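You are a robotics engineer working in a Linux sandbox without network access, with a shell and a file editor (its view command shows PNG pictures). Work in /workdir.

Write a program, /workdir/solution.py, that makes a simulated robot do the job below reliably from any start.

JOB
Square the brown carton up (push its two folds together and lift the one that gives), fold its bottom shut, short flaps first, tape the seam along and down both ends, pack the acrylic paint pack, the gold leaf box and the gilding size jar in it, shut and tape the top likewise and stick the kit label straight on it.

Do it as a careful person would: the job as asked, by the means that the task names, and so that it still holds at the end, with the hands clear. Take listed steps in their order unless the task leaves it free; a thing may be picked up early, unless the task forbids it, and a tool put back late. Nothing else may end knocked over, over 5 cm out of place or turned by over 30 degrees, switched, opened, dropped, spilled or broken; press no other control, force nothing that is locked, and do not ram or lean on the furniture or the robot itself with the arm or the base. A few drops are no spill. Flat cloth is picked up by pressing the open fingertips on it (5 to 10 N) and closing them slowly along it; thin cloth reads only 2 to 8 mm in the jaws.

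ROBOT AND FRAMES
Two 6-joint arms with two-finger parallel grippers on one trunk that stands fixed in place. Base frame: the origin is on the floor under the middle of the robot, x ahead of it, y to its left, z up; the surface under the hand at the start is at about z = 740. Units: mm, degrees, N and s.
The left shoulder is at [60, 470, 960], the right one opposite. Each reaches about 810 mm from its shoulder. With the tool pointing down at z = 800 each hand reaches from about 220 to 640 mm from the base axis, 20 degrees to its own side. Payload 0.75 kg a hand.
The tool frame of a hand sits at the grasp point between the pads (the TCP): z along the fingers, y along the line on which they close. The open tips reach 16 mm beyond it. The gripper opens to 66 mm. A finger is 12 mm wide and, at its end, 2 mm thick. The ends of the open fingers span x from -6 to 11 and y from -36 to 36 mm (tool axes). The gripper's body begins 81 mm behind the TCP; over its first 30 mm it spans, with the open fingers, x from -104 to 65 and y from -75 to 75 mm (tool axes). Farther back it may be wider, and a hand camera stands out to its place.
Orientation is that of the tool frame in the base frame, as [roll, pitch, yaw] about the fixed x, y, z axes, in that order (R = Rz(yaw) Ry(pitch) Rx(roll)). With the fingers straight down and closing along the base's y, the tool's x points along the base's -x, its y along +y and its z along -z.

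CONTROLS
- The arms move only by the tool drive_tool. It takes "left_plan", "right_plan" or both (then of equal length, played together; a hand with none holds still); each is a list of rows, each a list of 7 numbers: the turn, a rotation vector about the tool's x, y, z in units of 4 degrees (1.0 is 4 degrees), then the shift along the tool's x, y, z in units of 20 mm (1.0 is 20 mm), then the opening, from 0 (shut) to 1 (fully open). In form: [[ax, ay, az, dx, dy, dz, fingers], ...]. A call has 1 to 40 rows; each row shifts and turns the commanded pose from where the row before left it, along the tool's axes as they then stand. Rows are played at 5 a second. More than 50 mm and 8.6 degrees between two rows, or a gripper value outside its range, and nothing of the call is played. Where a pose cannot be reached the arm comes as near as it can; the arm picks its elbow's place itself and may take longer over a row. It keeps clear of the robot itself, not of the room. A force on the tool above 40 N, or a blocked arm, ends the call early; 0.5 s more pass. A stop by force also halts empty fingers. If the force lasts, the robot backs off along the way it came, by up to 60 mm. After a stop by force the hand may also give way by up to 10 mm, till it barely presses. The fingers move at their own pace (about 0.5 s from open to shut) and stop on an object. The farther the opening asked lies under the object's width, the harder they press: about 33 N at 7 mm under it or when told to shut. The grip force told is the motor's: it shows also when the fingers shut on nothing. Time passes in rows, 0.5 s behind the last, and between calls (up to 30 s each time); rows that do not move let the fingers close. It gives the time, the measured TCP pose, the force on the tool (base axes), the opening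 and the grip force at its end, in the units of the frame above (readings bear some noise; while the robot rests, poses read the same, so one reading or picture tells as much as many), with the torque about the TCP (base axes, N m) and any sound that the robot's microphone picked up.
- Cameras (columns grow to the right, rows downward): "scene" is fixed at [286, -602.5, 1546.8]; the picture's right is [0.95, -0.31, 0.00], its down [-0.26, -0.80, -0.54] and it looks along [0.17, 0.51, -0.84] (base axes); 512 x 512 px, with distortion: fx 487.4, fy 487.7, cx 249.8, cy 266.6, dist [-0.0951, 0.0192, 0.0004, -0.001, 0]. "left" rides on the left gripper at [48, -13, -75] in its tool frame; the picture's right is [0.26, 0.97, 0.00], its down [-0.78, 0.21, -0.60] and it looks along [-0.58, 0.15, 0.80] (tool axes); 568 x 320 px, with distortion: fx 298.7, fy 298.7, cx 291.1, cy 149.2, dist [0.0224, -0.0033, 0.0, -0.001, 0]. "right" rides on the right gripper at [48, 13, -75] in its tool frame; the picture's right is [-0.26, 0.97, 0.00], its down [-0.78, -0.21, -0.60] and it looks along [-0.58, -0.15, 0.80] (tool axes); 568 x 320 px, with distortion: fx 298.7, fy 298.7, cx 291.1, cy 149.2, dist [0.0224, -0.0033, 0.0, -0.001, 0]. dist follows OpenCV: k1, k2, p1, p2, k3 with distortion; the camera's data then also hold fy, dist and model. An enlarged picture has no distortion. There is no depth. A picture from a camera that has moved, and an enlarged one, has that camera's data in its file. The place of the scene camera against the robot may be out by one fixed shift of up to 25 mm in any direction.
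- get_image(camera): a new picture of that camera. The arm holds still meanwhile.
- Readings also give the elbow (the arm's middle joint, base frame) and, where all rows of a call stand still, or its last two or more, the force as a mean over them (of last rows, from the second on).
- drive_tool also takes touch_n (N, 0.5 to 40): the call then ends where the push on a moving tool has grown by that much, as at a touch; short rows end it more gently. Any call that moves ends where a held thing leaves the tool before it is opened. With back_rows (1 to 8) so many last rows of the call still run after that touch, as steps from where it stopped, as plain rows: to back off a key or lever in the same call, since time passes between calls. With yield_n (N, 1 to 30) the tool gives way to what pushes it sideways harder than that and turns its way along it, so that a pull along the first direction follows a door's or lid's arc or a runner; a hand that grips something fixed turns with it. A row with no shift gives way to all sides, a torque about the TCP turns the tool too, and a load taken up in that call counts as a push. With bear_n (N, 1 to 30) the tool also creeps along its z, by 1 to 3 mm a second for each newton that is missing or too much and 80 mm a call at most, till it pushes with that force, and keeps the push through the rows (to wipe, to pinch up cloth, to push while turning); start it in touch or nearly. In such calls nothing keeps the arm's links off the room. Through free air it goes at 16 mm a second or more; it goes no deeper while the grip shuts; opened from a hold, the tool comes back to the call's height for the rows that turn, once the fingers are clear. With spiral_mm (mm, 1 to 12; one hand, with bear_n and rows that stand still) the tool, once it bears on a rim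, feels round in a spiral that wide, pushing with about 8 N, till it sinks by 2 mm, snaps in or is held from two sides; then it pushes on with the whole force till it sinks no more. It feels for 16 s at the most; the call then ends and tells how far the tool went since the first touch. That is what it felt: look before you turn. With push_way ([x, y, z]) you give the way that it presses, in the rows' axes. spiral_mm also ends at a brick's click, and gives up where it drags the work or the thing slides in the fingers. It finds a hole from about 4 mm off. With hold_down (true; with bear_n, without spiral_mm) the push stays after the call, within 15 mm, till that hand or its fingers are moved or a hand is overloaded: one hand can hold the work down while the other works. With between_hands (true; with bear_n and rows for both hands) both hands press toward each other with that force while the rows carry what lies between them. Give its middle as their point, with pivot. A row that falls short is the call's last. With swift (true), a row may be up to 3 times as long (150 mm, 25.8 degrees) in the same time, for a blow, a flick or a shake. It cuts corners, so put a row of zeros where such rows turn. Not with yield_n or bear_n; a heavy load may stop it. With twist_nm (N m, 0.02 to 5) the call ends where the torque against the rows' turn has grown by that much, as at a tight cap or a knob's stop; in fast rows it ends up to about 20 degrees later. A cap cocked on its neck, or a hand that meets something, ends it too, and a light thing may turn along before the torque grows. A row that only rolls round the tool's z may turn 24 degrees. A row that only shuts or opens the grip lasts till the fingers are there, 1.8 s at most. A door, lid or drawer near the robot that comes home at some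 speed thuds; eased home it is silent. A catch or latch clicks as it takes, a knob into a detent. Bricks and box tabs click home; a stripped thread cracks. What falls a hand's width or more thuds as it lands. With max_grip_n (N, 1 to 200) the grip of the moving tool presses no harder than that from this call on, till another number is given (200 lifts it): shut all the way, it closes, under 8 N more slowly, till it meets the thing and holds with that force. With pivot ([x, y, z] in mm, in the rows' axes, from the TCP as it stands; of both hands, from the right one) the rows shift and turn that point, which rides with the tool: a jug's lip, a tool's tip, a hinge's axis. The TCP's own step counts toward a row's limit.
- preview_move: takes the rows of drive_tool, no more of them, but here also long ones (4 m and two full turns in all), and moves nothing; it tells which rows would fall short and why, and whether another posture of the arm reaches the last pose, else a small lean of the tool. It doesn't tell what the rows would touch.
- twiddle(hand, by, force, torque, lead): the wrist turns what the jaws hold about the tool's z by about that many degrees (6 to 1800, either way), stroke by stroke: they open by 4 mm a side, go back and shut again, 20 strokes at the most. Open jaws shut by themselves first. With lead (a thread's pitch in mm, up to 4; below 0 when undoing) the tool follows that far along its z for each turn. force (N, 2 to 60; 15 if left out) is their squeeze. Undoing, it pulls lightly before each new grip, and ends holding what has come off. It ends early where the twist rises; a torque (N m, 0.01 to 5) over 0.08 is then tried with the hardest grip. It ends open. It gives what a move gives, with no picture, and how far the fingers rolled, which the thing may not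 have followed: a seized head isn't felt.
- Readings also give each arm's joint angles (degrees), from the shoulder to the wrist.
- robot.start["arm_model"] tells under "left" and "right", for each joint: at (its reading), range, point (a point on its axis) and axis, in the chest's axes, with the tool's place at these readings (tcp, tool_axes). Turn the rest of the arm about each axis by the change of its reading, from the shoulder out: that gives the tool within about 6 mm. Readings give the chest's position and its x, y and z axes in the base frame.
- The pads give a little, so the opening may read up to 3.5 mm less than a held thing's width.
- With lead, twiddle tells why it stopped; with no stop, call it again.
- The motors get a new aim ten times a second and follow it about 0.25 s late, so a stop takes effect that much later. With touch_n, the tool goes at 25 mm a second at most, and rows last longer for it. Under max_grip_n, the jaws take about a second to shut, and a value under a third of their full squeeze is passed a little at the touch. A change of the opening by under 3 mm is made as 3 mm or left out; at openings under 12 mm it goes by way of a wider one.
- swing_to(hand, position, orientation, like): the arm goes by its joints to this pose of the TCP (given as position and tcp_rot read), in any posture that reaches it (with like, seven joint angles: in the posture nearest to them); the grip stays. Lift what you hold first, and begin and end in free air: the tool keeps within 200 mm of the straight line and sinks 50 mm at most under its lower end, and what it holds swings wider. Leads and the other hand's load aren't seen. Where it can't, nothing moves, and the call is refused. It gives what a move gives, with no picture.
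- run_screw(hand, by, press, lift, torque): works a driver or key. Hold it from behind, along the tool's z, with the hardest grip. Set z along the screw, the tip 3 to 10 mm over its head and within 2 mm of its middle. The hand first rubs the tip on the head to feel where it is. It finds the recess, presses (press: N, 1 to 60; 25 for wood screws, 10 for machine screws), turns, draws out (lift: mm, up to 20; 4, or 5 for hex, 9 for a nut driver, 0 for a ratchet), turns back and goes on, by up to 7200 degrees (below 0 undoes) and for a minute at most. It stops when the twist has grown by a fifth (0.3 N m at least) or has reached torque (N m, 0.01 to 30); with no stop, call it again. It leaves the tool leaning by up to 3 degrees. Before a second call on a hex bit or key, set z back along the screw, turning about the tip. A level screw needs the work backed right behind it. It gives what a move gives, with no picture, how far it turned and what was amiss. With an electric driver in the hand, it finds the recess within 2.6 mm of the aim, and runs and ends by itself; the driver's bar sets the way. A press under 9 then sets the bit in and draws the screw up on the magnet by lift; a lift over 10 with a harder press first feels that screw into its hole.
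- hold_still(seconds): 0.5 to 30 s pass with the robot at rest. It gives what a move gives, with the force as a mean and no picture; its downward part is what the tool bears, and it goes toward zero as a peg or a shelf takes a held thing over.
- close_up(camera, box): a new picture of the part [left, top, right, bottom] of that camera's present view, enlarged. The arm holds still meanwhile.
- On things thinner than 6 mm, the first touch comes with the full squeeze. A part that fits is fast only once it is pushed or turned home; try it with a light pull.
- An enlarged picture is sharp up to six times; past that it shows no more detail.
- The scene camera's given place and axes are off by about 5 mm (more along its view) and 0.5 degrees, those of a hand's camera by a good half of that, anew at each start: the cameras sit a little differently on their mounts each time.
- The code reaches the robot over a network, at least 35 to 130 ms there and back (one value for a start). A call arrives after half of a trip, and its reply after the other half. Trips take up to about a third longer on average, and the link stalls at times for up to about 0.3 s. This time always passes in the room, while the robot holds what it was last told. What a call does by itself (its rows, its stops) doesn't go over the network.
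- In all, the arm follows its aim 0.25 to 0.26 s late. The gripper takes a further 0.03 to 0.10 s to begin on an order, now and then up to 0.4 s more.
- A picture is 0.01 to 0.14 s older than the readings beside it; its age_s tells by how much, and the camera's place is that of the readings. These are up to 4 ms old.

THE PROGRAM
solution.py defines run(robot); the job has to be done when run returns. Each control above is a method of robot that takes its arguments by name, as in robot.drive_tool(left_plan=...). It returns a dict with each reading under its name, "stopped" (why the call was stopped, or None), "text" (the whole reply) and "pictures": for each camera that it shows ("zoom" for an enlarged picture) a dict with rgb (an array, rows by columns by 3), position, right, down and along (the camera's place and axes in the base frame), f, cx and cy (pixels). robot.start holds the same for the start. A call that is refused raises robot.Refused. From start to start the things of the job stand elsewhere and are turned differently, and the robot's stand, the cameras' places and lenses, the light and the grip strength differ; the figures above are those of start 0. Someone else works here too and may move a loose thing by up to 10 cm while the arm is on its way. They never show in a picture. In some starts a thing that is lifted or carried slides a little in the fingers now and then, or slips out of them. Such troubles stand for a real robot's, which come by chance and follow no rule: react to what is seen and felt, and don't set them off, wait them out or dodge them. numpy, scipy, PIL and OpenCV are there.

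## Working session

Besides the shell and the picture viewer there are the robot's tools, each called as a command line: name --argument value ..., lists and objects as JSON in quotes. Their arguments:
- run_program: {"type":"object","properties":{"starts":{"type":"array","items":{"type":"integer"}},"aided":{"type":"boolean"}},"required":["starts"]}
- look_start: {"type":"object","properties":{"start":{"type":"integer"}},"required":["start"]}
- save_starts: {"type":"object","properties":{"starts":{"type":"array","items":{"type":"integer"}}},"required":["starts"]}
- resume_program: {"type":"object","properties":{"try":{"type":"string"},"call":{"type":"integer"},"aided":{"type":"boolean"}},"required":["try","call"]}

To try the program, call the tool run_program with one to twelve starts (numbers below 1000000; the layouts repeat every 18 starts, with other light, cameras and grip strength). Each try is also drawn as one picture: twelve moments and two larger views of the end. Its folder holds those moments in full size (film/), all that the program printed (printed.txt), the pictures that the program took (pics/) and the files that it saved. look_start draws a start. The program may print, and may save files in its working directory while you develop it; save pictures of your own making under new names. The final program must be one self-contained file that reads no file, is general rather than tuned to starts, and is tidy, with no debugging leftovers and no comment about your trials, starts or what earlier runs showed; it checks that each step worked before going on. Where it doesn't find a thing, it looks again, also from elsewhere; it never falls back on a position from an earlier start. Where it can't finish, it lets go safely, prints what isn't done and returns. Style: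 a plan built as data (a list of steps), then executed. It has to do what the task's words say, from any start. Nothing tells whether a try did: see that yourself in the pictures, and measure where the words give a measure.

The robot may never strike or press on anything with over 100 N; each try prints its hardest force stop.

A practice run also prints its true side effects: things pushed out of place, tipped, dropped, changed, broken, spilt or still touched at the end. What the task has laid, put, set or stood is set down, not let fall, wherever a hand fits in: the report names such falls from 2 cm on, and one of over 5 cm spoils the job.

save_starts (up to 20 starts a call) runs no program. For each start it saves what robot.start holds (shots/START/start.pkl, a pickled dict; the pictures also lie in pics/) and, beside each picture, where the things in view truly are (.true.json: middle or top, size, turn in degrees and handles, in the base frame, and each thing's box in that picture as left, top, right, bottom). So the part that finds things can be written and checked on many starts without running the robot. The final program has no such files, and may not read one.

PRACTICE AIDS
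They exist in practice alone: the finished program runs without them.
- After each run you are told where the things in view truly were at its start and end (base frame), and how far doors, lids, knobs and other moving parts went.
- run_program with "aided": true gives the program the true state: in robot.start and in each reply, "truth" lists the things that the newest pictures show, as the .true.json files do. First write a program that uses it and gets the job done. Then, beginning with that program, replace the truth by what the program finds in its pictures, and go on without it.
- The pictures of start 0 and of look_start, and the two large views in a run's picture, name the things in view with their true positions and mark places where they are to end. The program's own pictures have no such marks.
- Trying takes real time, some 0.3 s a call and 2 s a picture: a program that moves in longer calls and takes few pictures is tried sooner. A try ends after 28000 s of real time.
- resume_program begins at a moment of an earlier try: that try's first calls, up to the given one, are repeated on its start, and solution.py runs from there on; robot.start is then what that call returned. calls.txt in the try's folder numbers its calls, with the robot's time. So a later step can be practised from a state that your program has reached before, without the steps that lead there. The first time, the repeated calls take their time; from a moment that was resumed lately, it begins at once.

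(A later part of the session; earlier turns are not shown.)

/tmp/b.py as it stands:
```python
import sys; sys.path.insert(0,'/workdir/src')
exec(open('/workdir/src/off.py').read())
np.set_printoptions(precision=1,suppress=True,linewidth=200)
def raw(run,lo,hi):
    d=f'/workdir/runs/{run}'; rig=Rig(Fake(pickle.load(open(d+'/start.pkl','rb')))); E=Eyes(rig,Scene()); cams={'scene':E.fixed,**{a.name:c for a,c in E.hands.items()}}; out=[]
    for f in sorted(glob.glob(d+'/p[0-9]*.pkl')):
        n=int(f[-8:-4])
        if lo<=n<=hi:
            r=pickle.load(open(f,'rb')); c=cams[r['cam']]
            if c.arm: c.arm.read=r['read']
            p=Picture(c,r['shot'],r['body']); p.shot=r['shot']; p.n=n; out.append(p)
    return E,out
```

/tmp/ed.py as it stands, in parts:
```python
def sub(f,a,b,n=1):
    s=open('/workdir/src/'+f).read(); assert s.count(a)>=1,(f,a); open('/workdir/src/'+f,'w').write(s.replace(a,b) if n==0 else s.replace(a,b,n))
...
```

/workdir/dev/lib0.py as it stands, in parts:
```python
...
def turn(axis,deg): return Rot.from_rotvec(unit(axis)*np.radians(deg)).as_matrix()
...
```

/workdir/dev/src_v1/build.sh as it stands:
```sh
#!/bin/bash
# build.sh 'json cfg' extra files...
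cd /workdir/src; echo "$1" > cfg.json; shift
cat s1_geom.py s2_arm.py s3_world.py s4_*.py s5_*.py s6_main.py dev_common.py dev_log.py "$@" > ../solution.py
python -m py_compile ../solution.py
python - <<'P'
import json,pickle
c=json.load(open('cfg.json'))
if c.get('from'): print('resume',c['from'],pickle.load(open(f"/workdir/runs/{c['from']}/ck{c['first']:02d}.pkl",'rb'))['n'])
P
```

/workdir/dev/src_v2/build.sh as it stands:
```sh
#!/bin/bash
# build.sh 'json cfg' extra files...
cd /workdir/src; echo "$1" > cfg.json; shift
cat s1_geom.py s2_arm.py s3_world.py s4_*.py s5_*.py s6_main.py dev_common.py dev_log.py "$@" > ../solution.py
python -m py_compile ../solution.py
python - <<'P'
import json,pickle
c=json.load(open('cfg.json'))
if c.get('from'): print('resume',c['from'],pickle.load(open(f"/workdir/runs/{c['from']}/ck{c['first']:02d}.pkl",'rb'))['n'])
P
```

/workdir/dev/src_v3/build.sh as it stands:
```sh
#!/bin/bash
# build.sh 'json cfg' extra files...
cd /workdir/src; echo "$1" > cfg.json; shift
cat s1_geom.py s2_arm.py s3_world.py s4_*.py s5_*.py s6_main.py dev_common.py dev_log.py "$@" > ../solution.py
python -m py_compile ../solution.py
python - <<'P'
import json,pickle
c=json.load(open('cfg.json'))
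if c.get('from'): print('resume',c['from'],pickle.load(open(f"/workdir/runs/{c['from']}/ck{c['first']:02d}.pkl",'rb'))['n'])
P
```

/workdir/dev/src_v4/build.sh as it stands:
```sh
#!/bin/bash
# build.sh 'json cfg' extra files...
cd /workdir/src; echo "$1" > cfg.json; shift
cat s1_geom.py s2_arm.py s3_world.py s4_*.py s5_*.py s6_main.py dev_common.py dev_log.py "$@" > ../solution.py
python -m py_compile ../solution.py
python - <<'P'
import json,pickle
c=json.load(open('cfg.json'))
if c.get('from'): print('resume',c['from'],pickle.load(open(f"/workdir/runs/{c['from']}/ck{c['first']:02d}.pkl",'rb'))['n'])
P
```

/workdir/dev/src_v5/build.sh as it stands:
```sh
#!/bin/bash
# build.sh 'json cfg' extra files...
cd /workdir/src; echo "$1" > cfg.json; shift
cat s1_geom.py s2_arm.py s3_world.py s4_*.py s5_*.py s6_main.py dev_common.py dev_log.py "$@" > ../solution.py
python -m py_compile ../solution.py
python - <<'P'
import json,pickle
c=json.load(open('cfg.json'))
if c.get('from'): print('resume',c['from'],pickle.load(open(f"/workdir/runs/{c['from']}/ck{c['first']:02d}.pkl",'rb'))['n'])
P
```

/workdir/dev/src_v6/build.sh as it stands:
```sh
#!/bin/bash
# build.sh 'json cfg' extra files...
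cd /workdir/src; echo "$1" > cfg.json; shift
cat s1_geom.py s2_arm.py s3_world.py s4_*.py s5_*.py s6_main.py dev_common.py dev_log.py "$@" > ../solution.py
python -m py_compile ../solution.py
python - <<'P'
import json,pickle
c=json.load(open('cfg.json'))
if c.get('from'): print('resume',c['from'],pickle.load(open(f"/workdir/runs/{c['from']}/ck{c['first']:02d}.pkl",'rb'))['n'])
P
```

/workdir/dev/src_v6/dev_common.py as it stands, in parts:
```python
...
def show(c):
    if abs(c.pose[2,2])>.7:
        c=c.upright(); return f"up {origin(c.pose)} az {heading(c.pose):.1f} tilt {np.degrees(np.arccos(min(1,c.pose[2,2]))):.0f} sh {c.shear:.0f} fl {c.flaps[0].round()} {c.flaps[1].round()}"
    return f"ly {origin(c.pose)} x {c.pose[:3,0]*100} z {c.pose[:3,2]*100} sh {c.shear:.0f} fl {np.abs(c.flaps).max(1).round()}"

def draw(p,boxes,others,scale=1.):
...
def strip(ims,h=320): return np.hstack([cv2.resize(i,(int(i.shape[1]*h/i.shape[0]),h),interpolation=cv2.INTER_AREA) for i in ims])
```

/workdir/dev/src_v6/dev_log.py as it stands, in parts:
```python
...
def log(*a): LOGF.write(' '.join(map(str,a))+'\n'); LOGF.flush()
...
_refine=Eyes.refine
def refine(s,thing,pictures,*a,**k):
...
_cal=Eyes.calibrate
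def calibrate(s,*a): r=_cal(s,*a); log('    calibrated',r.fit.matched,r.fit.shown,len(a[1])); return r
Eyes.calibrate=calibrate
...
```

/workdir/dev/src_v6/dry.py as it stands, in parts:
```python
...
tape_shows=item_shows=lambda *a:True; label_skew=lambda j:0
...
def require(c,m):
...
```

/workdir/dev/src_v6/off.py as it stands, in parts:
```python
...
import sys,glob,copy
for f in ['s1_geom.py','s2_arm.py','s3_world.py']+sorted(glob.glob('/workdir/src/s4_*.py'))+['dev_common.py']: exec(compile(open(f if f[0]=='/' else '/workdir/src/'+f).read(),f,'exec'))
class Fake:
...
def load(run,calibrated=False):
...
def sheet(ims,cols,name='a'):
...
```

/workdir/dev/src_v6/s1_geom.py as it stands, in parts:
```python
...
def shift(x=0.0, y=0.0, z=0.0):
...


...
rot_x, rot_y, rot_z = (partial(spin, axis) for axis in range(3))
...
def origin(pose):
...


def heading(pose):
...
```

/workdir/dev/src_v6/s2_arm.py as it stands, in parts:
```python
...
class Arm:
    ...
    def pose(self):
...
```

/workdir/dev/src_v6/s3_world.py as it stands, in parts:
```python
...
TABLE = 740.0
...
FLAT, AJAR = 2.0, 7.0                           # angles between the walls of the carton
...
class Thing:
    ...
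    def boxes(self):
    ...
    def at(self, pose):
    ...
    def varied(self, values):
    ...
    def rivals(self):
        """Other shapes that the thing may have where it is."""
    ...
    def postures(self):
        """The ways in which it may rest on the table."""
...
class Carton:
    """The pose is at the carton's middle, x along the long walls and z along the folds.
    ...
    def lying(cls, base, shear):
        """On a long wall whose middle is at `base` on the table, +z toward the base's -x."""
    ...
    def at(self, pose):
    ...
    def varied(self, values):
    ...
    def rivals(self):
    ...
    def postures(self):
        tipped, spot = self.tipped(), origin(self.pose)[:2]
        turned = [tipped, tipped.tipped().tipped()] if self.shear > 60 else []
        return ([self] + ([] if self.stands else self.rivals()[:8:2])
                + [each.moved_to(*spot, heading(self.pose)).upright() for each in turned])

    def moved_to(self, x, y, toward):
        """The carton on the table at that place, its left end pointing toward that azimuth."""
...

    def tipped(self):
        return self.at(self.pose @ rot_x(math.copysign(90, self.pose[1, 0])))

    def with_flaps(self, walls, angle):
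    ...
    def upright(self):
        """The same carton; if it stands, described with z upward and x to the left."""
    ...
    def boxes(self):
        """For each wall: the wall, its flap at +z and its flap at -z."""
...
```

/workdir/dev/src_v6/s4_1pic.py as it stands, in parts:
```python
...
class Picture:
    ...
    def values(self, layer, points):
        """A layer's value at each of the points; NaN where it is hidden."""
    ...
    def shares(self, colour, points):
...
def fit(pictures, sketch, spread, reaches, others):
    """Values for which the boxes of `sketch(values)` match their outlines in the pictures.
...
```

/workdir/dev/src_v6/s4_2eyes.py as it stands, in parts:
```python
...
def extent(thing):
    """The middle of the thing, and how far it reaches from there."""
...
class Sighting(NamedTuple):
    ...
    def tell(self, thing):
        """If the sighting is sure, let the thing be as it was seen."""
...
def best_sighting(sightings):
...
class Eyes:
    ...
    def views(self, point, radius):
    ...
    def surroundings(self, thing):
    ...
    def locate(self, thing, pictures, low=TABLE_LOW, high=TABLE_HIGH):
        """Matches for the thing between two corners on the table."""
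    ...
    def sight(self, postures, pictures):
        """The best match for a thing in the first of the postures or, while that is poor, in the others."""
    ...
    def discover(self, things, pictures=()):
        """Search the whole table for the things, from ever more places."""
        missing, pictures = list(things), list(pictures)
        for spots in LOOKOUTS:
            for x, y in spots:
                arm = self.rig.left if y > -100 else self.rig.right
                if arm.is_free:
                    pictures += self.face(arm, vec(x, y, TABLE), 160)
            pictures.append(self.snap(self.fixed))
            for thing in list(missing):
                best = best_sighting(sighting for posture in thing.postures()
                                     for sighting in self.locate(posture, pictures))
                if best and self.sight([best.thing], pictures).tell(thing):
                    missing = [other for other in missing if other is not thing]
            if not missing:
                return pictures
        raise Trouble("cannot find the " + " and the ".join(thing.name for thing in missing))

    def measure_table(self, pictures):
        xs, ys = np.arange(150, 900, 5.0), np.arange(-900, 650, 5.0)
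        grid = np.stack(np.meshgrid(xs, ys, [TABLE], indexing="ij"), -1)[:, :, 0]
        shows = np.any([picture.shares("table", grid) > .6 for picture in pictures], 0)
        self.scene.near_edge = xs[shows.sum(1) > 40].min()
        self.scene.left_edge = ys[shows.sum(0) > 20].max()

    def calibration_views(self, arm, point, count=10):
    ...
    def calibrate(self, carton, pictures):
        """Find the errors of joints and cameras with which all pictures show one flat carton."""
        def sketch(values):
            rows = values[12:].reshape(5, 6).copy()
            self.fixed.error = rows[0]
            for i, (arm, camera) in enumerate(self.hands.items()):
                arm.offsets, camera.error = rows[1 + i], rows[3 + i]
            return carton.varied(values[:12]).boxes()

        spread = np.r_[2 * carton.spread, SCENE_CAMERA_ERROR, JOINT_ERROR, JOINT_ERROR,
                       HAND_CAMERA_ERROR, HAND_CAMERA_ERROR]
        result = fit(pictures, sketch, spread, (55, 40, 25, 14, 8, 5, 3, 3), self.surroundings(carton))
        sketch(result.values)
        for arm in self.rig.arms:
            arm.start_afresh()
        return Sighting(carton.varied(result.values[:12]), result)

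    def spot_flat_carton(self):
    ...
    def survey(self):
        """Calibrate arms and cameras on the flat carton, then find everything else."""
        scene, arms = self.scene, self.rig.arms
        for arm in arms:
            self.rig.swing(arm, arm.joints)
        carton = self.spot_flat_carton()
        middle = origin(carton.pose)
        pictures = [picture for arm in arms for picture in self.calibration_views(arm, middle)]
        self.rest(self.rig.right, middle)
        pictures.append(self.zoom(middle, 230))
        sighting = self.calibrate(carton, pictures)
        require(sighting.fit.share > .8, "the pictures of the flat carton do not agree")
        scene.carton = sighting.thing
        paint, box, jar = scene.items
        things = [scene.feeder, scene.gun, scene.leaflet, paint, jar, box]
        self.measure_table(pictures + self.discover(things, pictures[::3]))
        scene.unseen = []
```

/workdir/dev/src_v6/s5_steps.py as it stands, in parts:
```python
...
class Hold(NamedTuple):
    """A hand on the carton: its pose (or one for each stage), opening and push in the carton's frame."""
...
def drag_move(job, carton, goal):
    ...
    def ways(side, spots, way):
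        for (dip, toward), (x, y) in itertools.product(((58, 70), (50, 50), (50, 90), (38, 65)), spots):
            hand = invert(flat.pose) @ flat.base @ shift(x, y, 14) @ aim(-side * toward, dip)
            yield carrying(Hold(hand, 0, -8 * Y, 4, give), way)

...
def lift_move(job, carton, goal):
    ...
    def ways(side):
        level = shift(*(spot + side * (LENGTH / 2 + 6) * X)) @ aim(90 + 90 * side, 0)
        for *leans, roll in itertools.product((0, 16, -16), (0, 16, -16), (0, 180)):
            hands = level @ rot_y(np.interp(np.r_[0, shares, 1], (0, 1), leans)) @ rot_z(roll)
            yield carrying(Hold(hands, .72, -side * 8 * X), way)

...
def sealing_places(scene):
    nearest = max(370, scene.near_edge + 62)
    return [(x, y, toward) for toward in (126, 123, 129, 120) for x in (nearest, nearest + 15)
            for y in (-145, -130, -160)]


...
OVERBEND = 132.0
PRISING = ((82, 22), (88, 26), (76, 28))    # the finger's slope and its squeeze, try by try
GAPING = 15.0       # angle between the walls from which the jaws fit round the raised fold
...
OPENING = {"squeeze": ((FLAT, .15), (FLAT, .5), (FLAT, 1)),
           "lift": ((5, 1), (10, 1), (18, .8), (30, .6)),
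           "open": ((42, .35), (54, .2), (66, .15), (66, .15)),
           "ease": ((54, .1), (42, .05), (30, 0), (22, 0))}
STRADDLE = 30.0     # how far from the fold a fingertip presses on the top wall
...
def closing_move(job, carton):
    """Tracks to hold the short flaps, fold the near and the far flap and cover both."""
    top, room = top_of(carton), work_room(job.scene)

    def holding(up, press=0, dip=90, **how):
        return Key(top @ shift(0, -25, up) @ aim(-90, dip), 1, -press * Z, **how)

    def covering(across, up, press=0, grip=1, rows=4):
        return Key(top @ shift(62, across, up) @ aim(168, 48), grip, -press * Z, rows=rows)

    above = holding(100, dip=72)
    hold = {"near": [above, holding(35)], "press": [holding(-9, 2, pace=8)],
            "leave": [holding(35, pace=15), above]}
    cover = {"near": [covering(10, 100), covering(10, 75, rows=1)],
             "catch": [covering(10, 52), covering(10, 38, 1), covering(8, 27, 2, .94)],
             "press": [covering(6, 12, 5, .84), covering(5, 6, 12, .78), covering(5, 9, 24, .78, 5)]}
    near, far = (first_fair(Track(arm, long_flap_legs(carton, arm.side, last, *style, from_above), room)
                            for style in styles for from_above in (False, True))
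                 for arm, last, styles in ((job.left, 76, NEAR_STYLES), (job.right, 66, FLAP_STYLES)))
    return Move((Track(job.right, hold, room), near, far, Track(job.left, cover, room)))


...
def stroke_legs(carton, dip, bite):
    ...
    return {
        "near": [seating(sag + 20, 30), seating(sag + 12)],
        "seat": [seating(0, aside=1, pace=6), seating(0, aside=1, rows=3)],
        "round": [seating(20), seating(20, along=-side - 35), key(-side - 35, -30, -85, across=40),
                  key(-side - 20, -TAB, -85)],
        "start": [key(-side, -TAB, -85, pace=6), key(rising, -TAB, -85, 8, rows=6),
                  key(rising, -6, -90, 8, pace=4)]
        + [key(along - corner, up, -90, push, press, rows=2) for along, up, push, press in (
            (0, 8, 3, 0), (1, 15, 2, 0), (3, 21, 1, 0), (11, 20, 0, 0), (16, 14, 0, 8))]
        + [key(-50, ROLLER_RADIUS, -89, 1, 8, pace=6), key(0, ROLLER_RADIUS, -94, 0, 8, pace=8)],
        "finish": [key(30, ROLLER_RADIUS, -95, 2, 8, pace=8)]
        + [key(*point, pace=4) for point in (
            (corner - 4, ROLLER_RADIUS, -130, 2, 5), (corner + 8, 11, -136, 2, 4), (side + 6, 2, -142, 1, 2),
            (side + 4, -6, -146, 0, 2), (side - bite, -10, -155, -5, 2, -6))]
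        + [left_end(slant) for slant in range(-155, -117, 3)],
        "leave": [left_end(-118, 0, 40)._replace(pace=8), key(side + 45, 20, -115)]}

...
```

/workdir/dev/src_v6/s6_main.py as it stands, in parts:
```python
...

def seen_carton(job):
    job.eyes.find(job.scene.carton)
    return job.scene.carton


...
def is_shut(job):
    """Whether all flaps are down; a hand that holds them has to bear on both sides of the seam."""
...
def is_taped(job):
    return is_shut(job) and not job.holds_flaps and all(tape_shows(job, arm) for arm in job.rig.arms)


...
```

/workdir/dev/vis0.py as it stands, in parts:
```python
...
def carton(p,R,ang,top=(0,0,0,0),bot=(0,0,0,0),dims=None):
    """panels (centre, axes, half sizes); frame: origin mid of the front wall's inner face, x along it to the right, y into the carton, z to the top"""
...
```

```bash
cd /workdir; cat src/s4_1pic.py; head -20 runs/098_start98/log.txt | cut -c1-200; head -8 runs/098_start102/log.txt | cut -c1-200
```

```text
# ---------------------------------------------------------------------------- pictures

# Ranges of warmth (red over blue), greenness and lightness: logarithms, less the table's.
COLOURS = {"table": ((-1, .2), (-.11, .11), (-1.1, .35)),
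           "card": ((.66, 4), (-.15, .7), (-1.7, 2)),
           "green": ((-1, .8), (.11, 2), (-3, 2)),
           "glossy": ((-1, 4), (-2, 2), (-5, 4)),
           "pale": ((-1, .72), (-.12, .12), (-.6, 3)),
           "white": ((-1, .56), (-.12, .12), (-.1, 3)),
           "red": ((.4, 4), (-2, -.2), (-3, 2)),
           "orange": ((1.2, 4), (-.2, 2), (-3, 2))}
COLOUR_BLUR = np.float32((.12, .06, .2))
TONES = np.array([(1, 0, -1), (-.5, 1, -.5), (0, 1, 0)], np.float32)


def tones_of(rgb):
    """Warmth, greenness and lightness; a red that is cut off is estimated from green and blue."""
    logs = np.log(cv2.GaussianBlur(rgb.astype(np.float32), (0, 0), .8) + 6)
    red, green, blue = np.moveaxis(logs, -1, 0)
    red[:] = np.where(rgb[..., 0] < 250, red, np.maximum(red, green + .6 * (green - blue)))
    return logs @ TONES.T


class Camera:
    def __init__(self, name, arm, shot):
        self.name, self.arm = name, arm
        self.error = np.zeros(6)        # shift and turn from where it is said to be
        self.mount = np.eye(4) if arm is None else invert(arm.hand(arm.read)) @ said_pose(shot)
        tones = tones_of(shot["rgb"]).reshape(-1, 3)
        lit = tones[tones[:, 2] > np.percentile(tones[:, 2], 30)]
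        self.table_tone = np.median(lit[lit[:, 0] < np.percentile(lit[:, 0], 3) + .15], 0)


def said_pose(shot):
    pose = shift(*shot["position"])
    axes = np.transpose([shot["right"], shot["down"], shot["along"]])
    pose[:3, :3] = Rotation.from_matrix(axes).as_matrix()
    return pose


class Picture:
    """A picture without distortion, in which the robot's own body counts as hidden."""

    def __init__(self, camera, shot, body):
        self.camera, self.said = camera, said_pose(shot)
        self.read = camera.arm.read.copy() if camera.arm else None
        self.lens = np.array([(shot["f"], 0, shot["cx"]),
                              (0, shot.get("fy", shot["f"]), shot["cy"]), (0, 0, 1)])
        straighten = partial(cv2.undistort, cameraMatrix=self.lens,
                             distCoeffs=vec(*shot.get("dist", [0] * 5)))
        self.tones = tones_of(straighten(shot["rgb"])) - camera.table_tone
        self.masks = {}
        shown = np.ones(self.tones.shape[:2], np.uint8)
        for x, y, z, radius in place_balls(invert(self.pose), body):
            if z > radius + 15:
                size = shot["f"] * (radius + 4 + z / 60) * math.hypot(x, y, z) / z ** 2
                cv2.circle(shown, self.pixels(vec(x, y, z)).round().astype(int), int(size), 0, -1)
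        unlike_robot = ("table", "card", "green") + ("white",) * bool(camera.arm)
        coloured, gaudy = (sum(self.mask(colour) / 255 for colour in colours)
                           for colours in (unlike_robot, ("red", "orange")))
        shown |= (coloured > .5) & (self.tones[..., 2] > -.8) | (gaudy > .9)
        shown = cv2.morphologyEx(shown, cv2.MORPH_CLOSE, np.ones((5, 5), np.uint8))
        shown &= straighten(np.full_like(shown, 255)) // 255
        self.shown = 255 * cv2.erode(shown, np.ones((5, 5), np.uint8), borderValue=0)

    @property
    def pose(self):
        arm = self.camera.arm
        said = arm.hand(self.read + arm.offsets) @ self.camera.mount if arm else self.said
        return said @ nudge(self.camera.error)

    def pixels(self, points):
        """Where points, given in the camera's frame, show."""
        return (points / np.maximum(points[..., 2:], 1)) @ self.lens[:2].T

    def mask(self, colour):
        """For each pixel, from 0 to 255, how surely it has that colour."""
        if colour not in self.masks:
            low, high = np.float32(COLOURS[colour]).T
            within = np.minimum(self.tones - low, high - self.tones) / COLOUR_BLUR
            most = 255 if colour == "table" else 255 - self.mask("table")
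            self.masks[colour] = np.rint(np.clip(.5 + within.min(-1), 0, 1) * most).astype(np.uint8)
        return self.masks[colour]

    def sample(self, layer, points):
        """Values of a layer at rows of points, given in the camera's frame; a mask's are from 0 to 1."""
        values = cv2.remap(layer, self.pixels(points).astype(np.float32), None, cv2.INTER_LINEAR)
        return values / np.float32(255) if layer.dtype == np.uint8 else values

    def values(self, layer, points):
        """A layer's value at each of the points; NaN where it is hidden."""
        rows = place(invert(self.pose), points.reshape(-1, 3)).reshape(len(points), -1, 3)
        shown = (self.sample(self.shown, rows) > .9) & (rows[..., 2] > 20)
        return np.where(shown, self.sample(layer, rows), np.nan).reshape(points.shape[:-1])

    def shares(self, colour, points):
        return self.values(self.mask(colour), points)

    def warmth(self, points):
        return self.values(self.tones[..., 0].copy(), points)

    def find_edges(self, colour, points, normals, reach):
        """Along each normal: how far away the colour ends, if it ends there, and if that shows."""
        def line(offsets):
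            return points[:, None] + offsets[..., None] * normals[:, None]

        steps, window = np.linspace(-reach, reach, 41), np.linspace(-4, 4, 17)
        pixel = points[:, 2:] / self.lens[0, 0]
        shown = self.sample(self.shown, line(steps))
        sure = self.sample(self.mask(colour), line(steps))
        offsets = steps[np.cumsum((sure - .5) * shown, 1).argmax(1)]
        for _ in range(2):
            near = line(offsets[:, None] + pixel * window)
            tones = self.sample(self.tones, near) * (1, 1.5, .3)
            outer = tones[:, -3:].mean(1)
            step = tones[:, :3].mean(1) - outer
            mix = np.einsum("nij,nj->ni", tones - outer[:, None], step / (step ** 2).sum(1)[:, None].clip(1e-3))
            offsets = offsets + (mix.clip(0, 1).mean(1) - .5) * 8.5 * pixel[:, 0]
        sure = self.sample(self.mask(colour), near)
        found = (sure[:, :4].mean(1) - sure[:, -4:].mean(1) > .4) & (self.sample(self.shown, near).min(1) > .9)
        return offsets, found, shown[:, 20] > .9


# ---------------------------------------------------------------------------- outlines

SURE, PLAIN = .62, .76      # share of an outline that must match, and that leaves no need to look on
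ENDLESS_TABLE = box_between((-5e3, -5e3, TABLE - 20), (5e3, 5e3, TABLE), "table")
# The surround for a thing whose colours stand out against any background.
BACKDROP = [Box(shift(*side * axis), np.full(3, 15e3), "table") for axis in np.eye(3) for side in (2e4, -2e4)]


def stretched(box):
    """The matrix that stretches the unit box to this one."""
    return box.pose * np.r_[box.half, 1]


@cache
def unit_prism(is_round):
    """Face normals, and first and last points of the edges, of the unit box or cylinder."""
    sides = 24 if is_round else 4
    angles = np.arange(sides) * 360 / sides
    ring = np.c_[cos(angles), sin(angles), np.zeros(sides)]
    corners = place(rot_z(180 / sides), ring) / cos(180 / sides)
    following = np.roll(corners, 1, 0)
    return (np.vstack([ring, Z, -Z]), np.vstack([corners + Z, corners - Z, corners - Z]),
            np.vstack([following + Z, following - Z, corners + Z]))


def first_hits(boxes, eye, points):
    """For the rays from the eye through the points: the box met first (or -1), and how far on."""
    depths = []
    for box in boxes:
        faces, inward = unit_prism(box.is_round)[0], invert(stretched(box))
        start = place(inward, eye)
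        rates = (place(inward, points) - start) @ faces.T + 1e-12
        crossings = (1 - faces @ start) / rates
        enter = np.where(rates < 0, crossings, -np.inf).max(1)
        leave = np.where(rates > 0, crossings, np.inf).min(1)
        depths.append(np.where((enter < leave) & (enter > 0), enter, np.inf))
    return np.where(np.isfinite(np.min(depths, 0)), np.argmin(depths, 0), -1), np.min(depths, 0)


class Outline(NamedTuple):
    """Spots at which a colour ends, each fixed on one of the boxes."""
    owners: np.ndarray
    spots: np.ndarray
    normals: np.ndarray
    colours: np.ndarray

    def on(self, boxes):
        frames = np.array([stretched(box) for box in boxes])[self.owners]
        return np.einsum("nij,nj->ni", frames[:, :3, :3], self.spots) + origin(frames)

    def only(self, keep):
        return Outline(*(column[keep] for column in self))


def outline_of(boxes, eye, width, others, spacing=8):
    """The outline as seen from the eye, where the colour and its surround are `width` wide.

    Only the table among the other boxes counts as a surround, and no other colour may lie behind.
    """
    columns = []
    for index, box in enumerate(boxes):
        _, firsts, lasts = unit_prism(box.is_round)
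        runs = (lasts - firsts) * box.half
        counts = np.round(np.linalg.norm(runs, axis=1) / spacing + .4 * box.is_round).astype(int)
        edges = np.repeat(np.arange(len(runs)), counts)
        shares = (np.arange(len(edges)) - (np.cumsum(counts) - counts)[edges] + .5) / counts[edges]
        spots = firsts[edges] + shares[:, None] * (lasts - firsts)[edges]
        points = place(stretched(box), spots)
        normals = unit(np.cross(runs[edges] @ box.pose[:3, :3].T, points - eye))
        normals *= np.sign(((points - origin(box.pose)) * normals).sum(1))[:, None]
        columns.append((np.full(len(edges), index), spots, normals, np.full(len(edges), box.colour)))
    outline = Outline(*map(np.concatenate, zip(*columns)))
    outline = outline.only(outline.colours != "")
    colours = np.array([box.colour for box in boxes + others] + [""])
    for offset in (.3, -.5, width / 2, width, -width / 2):
        hits, depths = first_hits(boxes + others, eye, outline.on(boxes) + offset * outline.normals)
        own, same = (hits >= 0) & (hits < len(boxes)), colours[hits] == outline.colours
        surround = (colours[hits] == "table") | own & ~same & (depths > .97)
        outline = outline.only(own & same if offset < 0 else surround)
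    behind, _ = first_hits(others, eye, outline.on(boxes) - width / 2 * outline.normals)
    return outline.only(np.isin(colours[len(boxes):][behind], ("", "table")))


class Fit(NamedTuple):
    values: np.ndarray
    matched: int        # spots of the outline that were found where they should be
    shown: int          # spots that were in view
    doubt: float        # of the first two values

    @property
    def share(self):
        return (self.matched + 2) / (self.shown + 4)

    @property
    def score(self):
        return 2 * self.matched - self.shown

    @property
    def sure(self):
        return self.share > SURE and self.doubt < 2.2

    @property
    def plain(self):
        return self.share > PLAIN and self.doubt < 1.3


def fit(pictures, sketch, spread, reaches, others):
    """Values for which the boxes of `sketch(values)` match their outlines in the pictures.

    `spread` says how far each value may be expected to lie from zero.
    """
    free, values = np.flatnonzero(spread), np.zeros(len(spread))
    for reach in reaches:
        trials = []
        for change in [*np.eye(len(spread))[free] * .1, 0]:
            trials.append((sketch(values + change), [invert(picture.pose) for picture in pictures]))
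        boxes = trials[-1][0]
        slopes, offsets, shown = [np.zeros((0, len(free)))], [[]], 0
        for i, picture in enumerate(pictures):
            outline = outline_of(boxes, origin(picture.pose), max(reach, 4), others)
            for colour in set(outline.colours):
                own = outline.only(outline.colours == colour)
                points = np.array([place(views[i], own.on(varied)) for varied, views in trials])
                normals = own.normals @ picture.pose[:3, :3]
                offset, found, visible = picture.find_edges(colour, points[-1], normals, reach)
                slopes.append(((points[:-1] - points[-1]) * normals).sum(-1).T[found] * 10)
                offsets.append(offset[found])
                shown += visible.sum()
        slopes, offsets = np.vstack(slopes), np.concatenate(offsets)
        step, misses = np.zeros(len(free)), offsets
        for scale in np.geomspace(reach, max(reach / 4, 1), 8):
            weights = 1 / (1 + (misses / scale) ** 2) ** 2 / max(reach, 3) ** 2
            doubts = np.linalg.inv((slopes.T * weights) @ slopes + np.diag(spread[free] ** -2.0))
            step = doubts @ ((slopes.T * weights) @ offsets - values[free] / spread[free] ** 2)
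            misses = offsets - slopes @ step
        values[free] += step
    return Fit(values, int((np.abs(misses) < 3).sum()), int(shown),
               math.sqrt(np.linalg.norm(doubts[:2, :2], 2)))


class Silhouette:
    """Where pictures show card or bare table round a point, in front of nothing but the table."""
    STEP = 6.0

    def __init__(self, pictures, point, radius, table, *others):
        xs, ys = (np.arange(8 - half, half - 8, self.STEP) for half in table.half[:2])
        self.grid = place(table.pose, np.stack(np.meshgrid(xs, ys, table.half[2]), -1)[:, :, 0])
        self.views = []
        for picture in pictures:
            eye = origin(picture.pose)
            card, bare = (picture.shares(colour, self.grid) > .8 for colour in ("card", "table"))
            near = np.linalg.norm(np.cross(unit(self.grid - eye), point - eye), axis=-1) < radius
            counts = (card | bare) & near
            counts[counts] = first_hits([table, *others], eye, self.grid[counts])[0] == 0
            self.views.append((eye, counts, card[counts]))

    def misfit(self, boxes):
        """The area, in square mm, in which boxes of card disagree with it; slivers do not count."""
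        area = 0
        for eye, counts, card in self.views:
            wrong = np.zeros(counts.shape, np.uint8)
            wrong[counts] = (first_hits(boxes, eye, self.grid[counts])[0] >= 0) != card
            area += cv2.erode(wrong, np.ones((3, 3), np.uint8)).sum() * self.STEP ** 2
        return area


def search(pictures, boxes, others, low, high, turns, grain, count=4):
    """The likeliest motions along the table that bring the boxes onto their outlines.

    The first box's middle is tried between `low` and `high`, turned by up to `turns` either way.
    """
    pivot = origin(boxes[0].pose)
    spots = np.stack(np.meshgrid(*(np.arange(a, b + 1, grain) for a, b in zip(low, high)), pivot[2:]), -1)
    spots = spots.reshape(-1, 3)
    spots = spots[gaps(as_balls(spots[:, None]), [box for box in others if box.colour != "table"]) > 12]
    patches = spots[:, None] + grain * np.array([NOWHERE, X, -X, Y, -Y])
    shares = np.array([picture.shares(boxes[0].colour, patches) for picture in pictures])
    visible = np.isfinite(shares).any(-1)
    likely = ((shares > .5).sum(-1) > 1).sum(0) > visible.sum(0) * .5
    spots, visible = spots[likely], visible[:, likely]
    if not len(spots):
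        return []
    radius = max(np.linalg.norm(box.dots(1e3)[:, :2] - pivot[:2], axis=1).max() for box in boxes)
    angles = np.linspace(-turns, turns, 1 + 2 * math.ceil(math.radians(turns) * radius / grain))
    cells, scores = np.unique(spots // 150, axis=0, return_inverse=True)[1], np.zeros((len(angles), len(spots)))
    for (i, angle), cell in itertools.product(enumerate(angles), set(cells)):
        group = spots[cells == cell]
        turned = [box.moved(shift(*group.mean(0)) @ rot_z(angle) @ shift(*-pivot)) for box in boxes]
        contrasts = [np.zeros((len(group), 0))]
        for picture in itertools.compress(pictures, visible[:, cells == cell].any(1)):
            outline = outline_of(turned, origin(picture.pose), 2 * grain, [ENDLESS_TABLE], 2 * grain)
            for colour in set(outline.colours):
                own = outline.only(outline.colours == colour)
                points = own.on(turned) + (group - group.mean(0))[:, None]
                contrasts.append(picture.shares(colour, points - grain * own.normals)
                                 - picture.shares(colour, points + grain * own.normals))
        contrasts = np.hstack(contrasts)
        scores[i, cells == cell] = np.nansum(contrasts, 1) / (np.isfinite(contrasts).sum(1) + 15)
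    motions = []
    while len(motions) < count and scores.max() > .15:
        i, j = np.unravel_index(scores.argmax(), scores.shape)
        motions.append(shift(*spots[j]) @ rot_z(angles[i]) @ shift(*-pivot))
        scores[np.ix_(np.abs(angles - angles[i]) < 25, np.linalg.norm(spots - spots[j], axis=1) < 3 * grain)] = 0
    return motions


== 0 find the things (call 0, t 0, real 1)
    calibrated 2539 2719 21
!! Setback at 'find the things': cannot find the gold leaf box
       true ly [ 460.  -150.   746.3] x [  -0.  -100.    -0.1] z [-100.    0.    0.] sh 2 fl [0. 0.]
    85 away     r [ 435 -365 1005] e[ 2.2 -5.4  4.3] r1.9 F[ 1  0 -4] w66.1
    86 away     l [ 495  200 1008] e[ 2.5 -0.1  7.5] r1.2 F[ 1  0 -4] w66.1
== 0 find the things (call 86, t 290, real 688)
    calibrated 2789 2934 21
== 0 find the things (call 0, t 0, real 1)
    calibrated 2866 2961 21
```

```bash
cd /workdir; export OMP_NUM_THREADS=1 OPENBLAS_NUM_THREADS=1; cat > /tmp/c.py <<'E'
exec(open('/tmp/b.py').read())
E,P=raw('098_start98',1,84); print([(p.n,p.camera.name[0]) for p in P])
g=Carton.lying(shift(z=TABLE),FLAT); b=best_sighting(s for p in P[:3] for s in E.locate(g,[p]))
r=E.calibrate(b.thing,P[3:24]); print(r.fit[1:],show(r.thing)); E.scene.carton=r.thing
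Q=P[3:24][::3]+P[24:29]
paint,box,jar=E.scene.items; sc=E.scene
for th in [sc.feeder,sc.gun,sc.leaflet,paint,jar,box]:
    L=[s for po in th.postures() for s in E.locate(po,Q)]; b=best_sighting(L)
    print(th.name,[(origin(s.thing.pose)[:2].round(),round(heading(s.thing.pose)),s.fit[1:3]) for s in L])
    if b:
        s=E.sight([b.thing],Q); print('   ',s.fit[1:],s.tell(th))
T=[t for t in pickle.load(open('/workdir/runs/098_start98/start.pkl','rb'))['truth'] if 'gold' in t['name']][0]; print(T['centre'],T['yaw'])
tb=box.at(shift(*T['centre'][:2],TABLE)@rot_z(T['yaw'])); s=E.refine(tb,P[3:]); print(s.fit[1:],origin(s.thing.pose))
V=[p for p in P[3:] if np.isfinite(p.shares('table',origin(tb.pose)[None,None])).all()]
sheet([strip([draw(p,s.thing.boxes(),E.surroundings(s.thing))],240) for p in V[-9:]],3)
E
timeout 560 python /tmp/c.py
```

```text
[(4, 'l'), (6, 'r'), (7, 's'), (10, 'l'), (13, 'l'), (15, 'l'), (17, 'l'), (19, 'l'), (22, 'l'), (24, 'l'), (26, 'l'), (28, 'l'), (31, 'l'), (34, 'r'), (36, 'r'), (38, 'r'), (40, 'r'), (42, 'r'), (44, 'r'), (46, 'r'), (49, 'r'), (52, 'r'), (54, 'r'), (56, 's'), (58, 'l'), (60, 'l'), (62, 'r'), (64, 'r'), (65, 's'), (67, 'l'), (69, 'l'), (71, 'r'), (73, 'r'), (74, 's'), (76, 'l'), (78, 'l'), (80, 'r'), (82, 'l'), (83, 's')]
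(2539, 2719, 0.9154134846450009) ly [ 458.3 -151.9  746.1] x [  -0.3 -100.     0. ] z [-100.     0.3    0. ] sh 2 fl [0. 0.]
label feeder [(array([578., 137.]), 1, (139, 176)), (array([579., 140.]), 11, (75, 193)), (array([633., 138.]), 1, (60, 134)), (array([578., 137.]), 1, (141, 178))]
    (139, 175, 0.7157172644569836) True
tape gun [(array([ 471., -467.]), 10, (397, 548)), (array([ 507., -489.]), 78, (252, 497)), (array([ 486., -484.]), 45, (282, 532)), (array([ 470., -439.]), -35, (257, 651))]
    (397, 548, 0.5461038613220589) True
leaflet [(array([ 712., -181.]), -1, (357, 499)), (array([ 712., -275.]), 0, (267, 491)), (array([713., -96.]), 0, (248, 431)), (array([ 712., -335.]), 0, (254, 470))]
    (356, 499, 0.6920022177436856) True
acrylic paint pack [(array([429., 276.]), -22, (118, 130)), (array([429., 276.]), -23, (105, 123)), (array([401., 288.]), -23, (61, 122)), (array([443., 270.]), -23, (65, 120))]
    (118, 130, 0.6729345097953031) True
gilding size jar [(array([457., 151.]), 0, (92, 106)), (array([ 742., -368.]), 0, (7, 7)), (array([ 742., -153.]), 0, (0, 0))]
    (92, 106, 0.9221882656542243) True
gold leaf box [(array([ 367., -543.]), 37, (8, 62)), (array([ 360., -542.]), -18, (6, 69)), (array([323., 116.]), 72, (27, 68)), (array([ 365., -532.]), 10, (24, 78))]
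    (27, 68, 1.1071565884092276) False
[326.0, 116.0, 756.0] -108.0
(214, 311, 0.5647059251426125) [326.  114.9 740. ]
```

View /workdir/v/a.jpg

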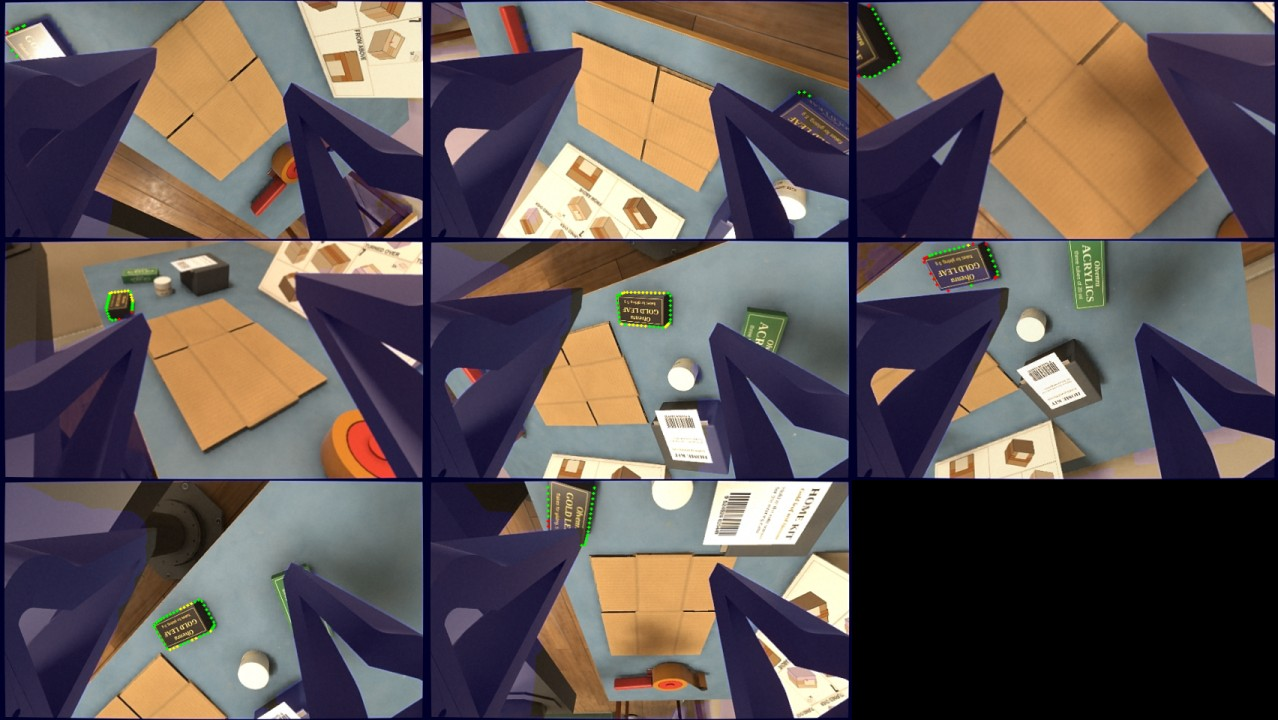

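```bash
cd /workdir/src; cat > /tmp/e1.py <<'E'
exec(open('/tmp/ed.py').read())
f='s4_2eyes.py'
sub(f,'''                if best and self.sight([best.thing], pictures).tell(thing):
''','''                if best and (self.sight([best.thing], pictures).tell(thing)
                             or self.sight([best.thing], self.views(*extent(best.thing))).tell(thing)):
''')
sub(f,'''    def measure_table(self, pictures):
        xs, ys''','''    def table_edges(self, pictures):
        """How near and how far to the left the table shows."""
        xs, ys''')
sub(f,'''        self.scene.near_edge = xs[shows.sum(1) > 40].min()
        self.scene.left_edge = ys[shows.sum(0) > 20].max()
''','''        return xs[shows.sum(1) > 40].min(), ys[shows.sum(0) > 20].max()
''')
sub(f,'''        return Sighting(carton.varied(result.values[:12]), result)
''','''        return carton.varied(result.values[:12])
''')
sub(f,'''        sighting = self.calibrate(carton, pictures)
        require(sighting.fit.share > .8, "the pictures of the flat carton do not agree")
        scene.carton = sighting.thing
''','''        carton = self.calibrate(carton, pictures)
        scene.near_edge, _ = self.table_edges(pictures)
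        scene.carton = self.calibrate(carton, pictures)
        require(self.refine(scene.carton, pictures).fit.share > .8, "the pictures of the flat carton do not agree")
''')
sub(f,'''        self.measure_table(pictures + self.discover(things, pictures[::3]))
''','''        scene.near_edge, scene.left_edge = self.table_edges(pictures + self.discover(things, pictures[::3]))
''')
f='s3_world.py'
sub(f,'''        tipped, spot = self.tipped(), origin(self.pose)[:2]
        turned = [tipped, tipped.tipped().tipped()] if self.shear > 60 else []
        return ([self] + ([] if self.stands else self.rivals()[:8:2])
                + [each.moved_to(*spot, heading(self.pose)).upright() for each in turned])
''','''        """As it is believed to be, sheared otherwise, or as it was before its last quarter turn."""
        unturned = self.tipped(-90).moved_to(*origin(self.pose)[:2], heading(self.pose)).upright()
        return [self] + ([] if self.stands else self.rivals()[:8:2]) + [unturned] * bool(self.shear > 60)
''')
sub(f,'''    def tipped(self):
        return self.at(self.pose @ rot_x(math.copysign(90, self.pose[1, 0])))
''','''    def tipped(self, angle=90):
        """Turned so that what is uppermost goes away from the robot."""
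        return self.at(self.pose @ rot_x(angle * np.sign(self.pose[1, 0])))
''')
f='s5_steps.py'
sub(f,'Hold(hand, 0, -8 * Y, 4, give)','Hold(hand, 0, -14 * Y, 6, give)')
sub(f,'Hold(hands, .72, -side * 8 * X)','Hold(hands, .72, -side * 14 * X)')
sub(f,'PRISING = ((82, 22), (88, 26), (76, 28))','PRISING = ((82, 29), (88, 34), (76, 39))')
sub(f,'''           "lift": ((5, 1), (10, 1), (18, .8), (30, .6)),
           "open": ((42, .35), (54, .2), (66, .15), (66, .15)),
           "ease": ((54, .1), (42, .05), (30, 0), (22, 0))}''','''           "lift": ((5, 1), (10, 1), (18, .75), (30, .48)),
           "open": ((42, .27), (54, .15), (66, .11), (66, .11)),
           "ease": ((54, .08), (42, .04), (30, 0), (22, 0))}''')
sub(f,'''[covering(6, 12, 5, .84), covering(5, 6, 12, .78), covering(5, 9, 24, .78, 5)]''','''[covering(6, 12, 5, .84), covering(3, 6, 14, .76), covering(0, 9, 32, .76, 5)]''')
sub(f,'''(0, 8, 3, 0), (1, 15, 2, 0), (3, 21, 1, 0), (11, 20, 0, 0), (16, 14, 0, 8))]''','''(0, 8, 3, 0), (1, 18, 2, 0), (3, 28, 1, 0), (14, 26, 0, 0), (23, 15, 0, 8))]''')
sub(f,'for toward in (126, 123, 129, 120)','for toward in (124, 122, 126, 120, 128)')
f='s6_main.py'
sub(f,'''    return is_shut(job) and not job.holds_flaps and all(tape_shows(job, arm) for arm in job.rig.arms)''','''    seen_carton(job)
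    return not job.holds_flaps and all(tape_shows(job, arm) for arm in job.rig.arms) and is_shut(job)''')
f='dev_log.py'
sub(f,'''def calibrate(s,*a): r=_cal(s,*a); log('    calibrated',r.fit.matched,r.fit.shown,len(a[1])); return r''','''def calibrate(s,*a): r=_cal(s,*a); f=_refine(s,r,a[1]).fit; log('    calibrated',f.matched,f.shown,len(a[1])); return r''')
E
python /tmp/e1.py; grep -n "calibrate\|measure_table" dry.py dev_common.py off.py; cat dry.py | head -70
```

```text
off.py:7:def load(run,calibrated=False):
off.py:18:    if not calibrated: setcal(D['values']*0)
"""planning dry run: python dry.py layouts [-v]"""
import sys
for f in('s1_geom','s2_arm','s3_world','s4_1pic','s4_2eyes','s5_steps','s6_main','dev_common'): exec(compile(open(f'/workdir/src/{f}.py').read(),f,'exec'))
V='-v' in sys.argv; THR=12 if V else 5.5
class Fake:
    class Refused(Exception): pass
    def __init__(s,n): s.start=pickle.load(open(f'/workdir/shots/{n}/start.pkl','rb'))
ROWS=[0]; NEAR_ARMS=[99,'']; STEP=['']
def drive(self,rows,**o):
    n=len(next(iter(rows.values()))); ROWS[0]+=n+3
    B=[a.balls(rows[a][:,:6],rows[a][:,6]) if a in rows else a.body()[None] for a in self.arms]
    g=ball_gaps(*B).min()
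    if g<NEAR_ARMS[0]: NEAR_ARMS[:]=g,STEP[0]+'/'+LEG[0]
    if g<8: LOG.append(f'ARMS {STEP[0][:12]}/{LEG[0]} {g:.0f}')
    for a,r in rows.items():
        if np.abs(r[0,:6]-a.row[:6]).max()>36: print('   !! jump',STEP[0],a.name,a.row[:6],r[0,:6])
        a.row=r[-1].copy(); a.read=a.row[:6].copy(); a.width=max(a.row[6]*JAWS,0)
        if a.row[6]==0: a.width=3
tape_shows=item_shows=lambda *a:True; label_skew=lambda j:0
LEG=['']; _pl=Rig.play
def _play(s,*l,**o): LEG[0]=l[0].name+l[0].arm.name[0]; _pl(s,*l,**o); LEG[0]+='+'
Rig.play=_play
_req=require
def require(c,m):
    if 'slipped off' not in m and 'have missed the' not in m: _req(c,m)
Eyes.in_hand=lambda s,t,a,g:Sighting(t.at(a.pose@invert(g)),Fit(0,99,99,0))
def _sw(s,arm,j): arm.row=np.r_[j,arm.row[6],0,0,0]; arm.read=j.copy(); LOG.append('X'+arm.name[0]) if V else 0
Rig.swing=_sw
Grasp.holds=True; Rig.drive=drive; Rig.wait=lambda s,t:None
for k in('find','confirm','update'): setattr(Eyes,k,lambda s,*a,**k:True)
_T=Track.__init__
def _init(s,arm,legs,room,*a,**k): s.room=room; _T(s,arm,legs,room,*a,**k)
Track.__init__=_init
def why(t):
    if t.rows is None: return t.arm.name[0]+':reach'
    Q=t.rows[:,:6]; js=joint_spare(Q)
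    leg=lambda i:next(n for n,sp in t.spans.items() if i<sp[-1].stop)
    if js<=t.spare+.01:
        m=np.minimum(Q-JOINT_LOW-3,JOINT_HIGH-Q-3); m[:,2]=Q[:,2]-22; m[:,4]=np.minimum(m[:,4],np.abs(Q[:,4])-5); m[1:]=np.minimum(m[1:],35-np.abs(np.diff(Q,axis=0))); i,j=np.unravel_index(m.argmin(),m.shape)
        return f'{t.arm.name[0]}:q{j+1}={Q[i,j]:.0f}@{leg(i)}'
    B=t.balls(); i=t.room.gaps(B).argmin(); b=B[i,FIRST_FOREARM_BALL:]; D=np.array([x.distance(b[:,:3])-b[:,3] for x in t.room.boxes]); k,j=np.unravel_index(D.argmin(),D.shape)
    if D.min()-3>t.spare+.01: return f'{t.arm.name[0]}:table@{leg(i)}'
    return f'{t.arm.name[0]}:box{origin(t.room.boxes[k].pose).round().astype(int)}ball{j}@{leg(i)}'
_f=feasible; LOG=[]
def feasible(o,what,least=0):
    if o is not None and (V or o.spare<THR):
        m=f'{STEP[0][:11]}/{what[:6]}: {o.spare:.0f}'+''.join(' '+why(t) for t in getattr(o,'tracks',[o]) if t.spare<THR)+(f' lim {o.limit:.0f}' if getattr(o,'limit',99)<THR else '')
        if m not in LOG and not (m.startswith('pack') and o.spare>2.5 and not V): LOG.append(m)
    return _f(o,what,least)
_sa=set_aside
def set_aside(job,items,moves): LOG.append('ASIDE@'+STEP[0][:9]); _sa(job,items,moves)
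def make(n):
    job=Job(Fake(n)); Eyes.survey=lambda s:fill_scene(s.scene,n); return job
def dry(n,upto=99):
    job=make(n); t0=time.time(); ROWS[0]=0; NEAR_ARMS[:]=99,''; LOG.clear(); places=[]
    for st in PLAN[:upto]:
        STEP[0]=st.name; t=time.time()
        try: st.do(job); require(st.check(job),'check')
        except Trouble as e: print(n,'FAIL',st.name,e,LOG); return job
        c=job.scene.carton
        if 'ready' in st.name: places.append((*origin(c.base if c.shear<45 else c.pose)[:2].round().astype(int).tolist(),round(heading(c.pose))))
        if V: print(f'{st.name:30s} {time.time()-t:.1f}s',show(c),LOG); LOG.clear()
    print(n,f'ok {time.time()-t0:.0f}s sim {ROWS[0]/5:.0f}s arms {NEAR_ARMS[0]:.0f} ({NEAR_ARMS[1]})',places,LOG); return job
if __name__=='__main__' and len(sys.argv)>1:
    for n in (range(18) if sys.argv[1]=='all' else map(int,sys.argv[1].split(','))): dry(n)
```

```bash
cd /workdir/src; ./build.sh '{"rec":1,"from":"098_start100","first":10,"upto":11,"setbacks":0,"snap":["move"],"split":["move"],"chunk":2,"mute":["near"]}'
```

```text
resume 098_start100 373
```

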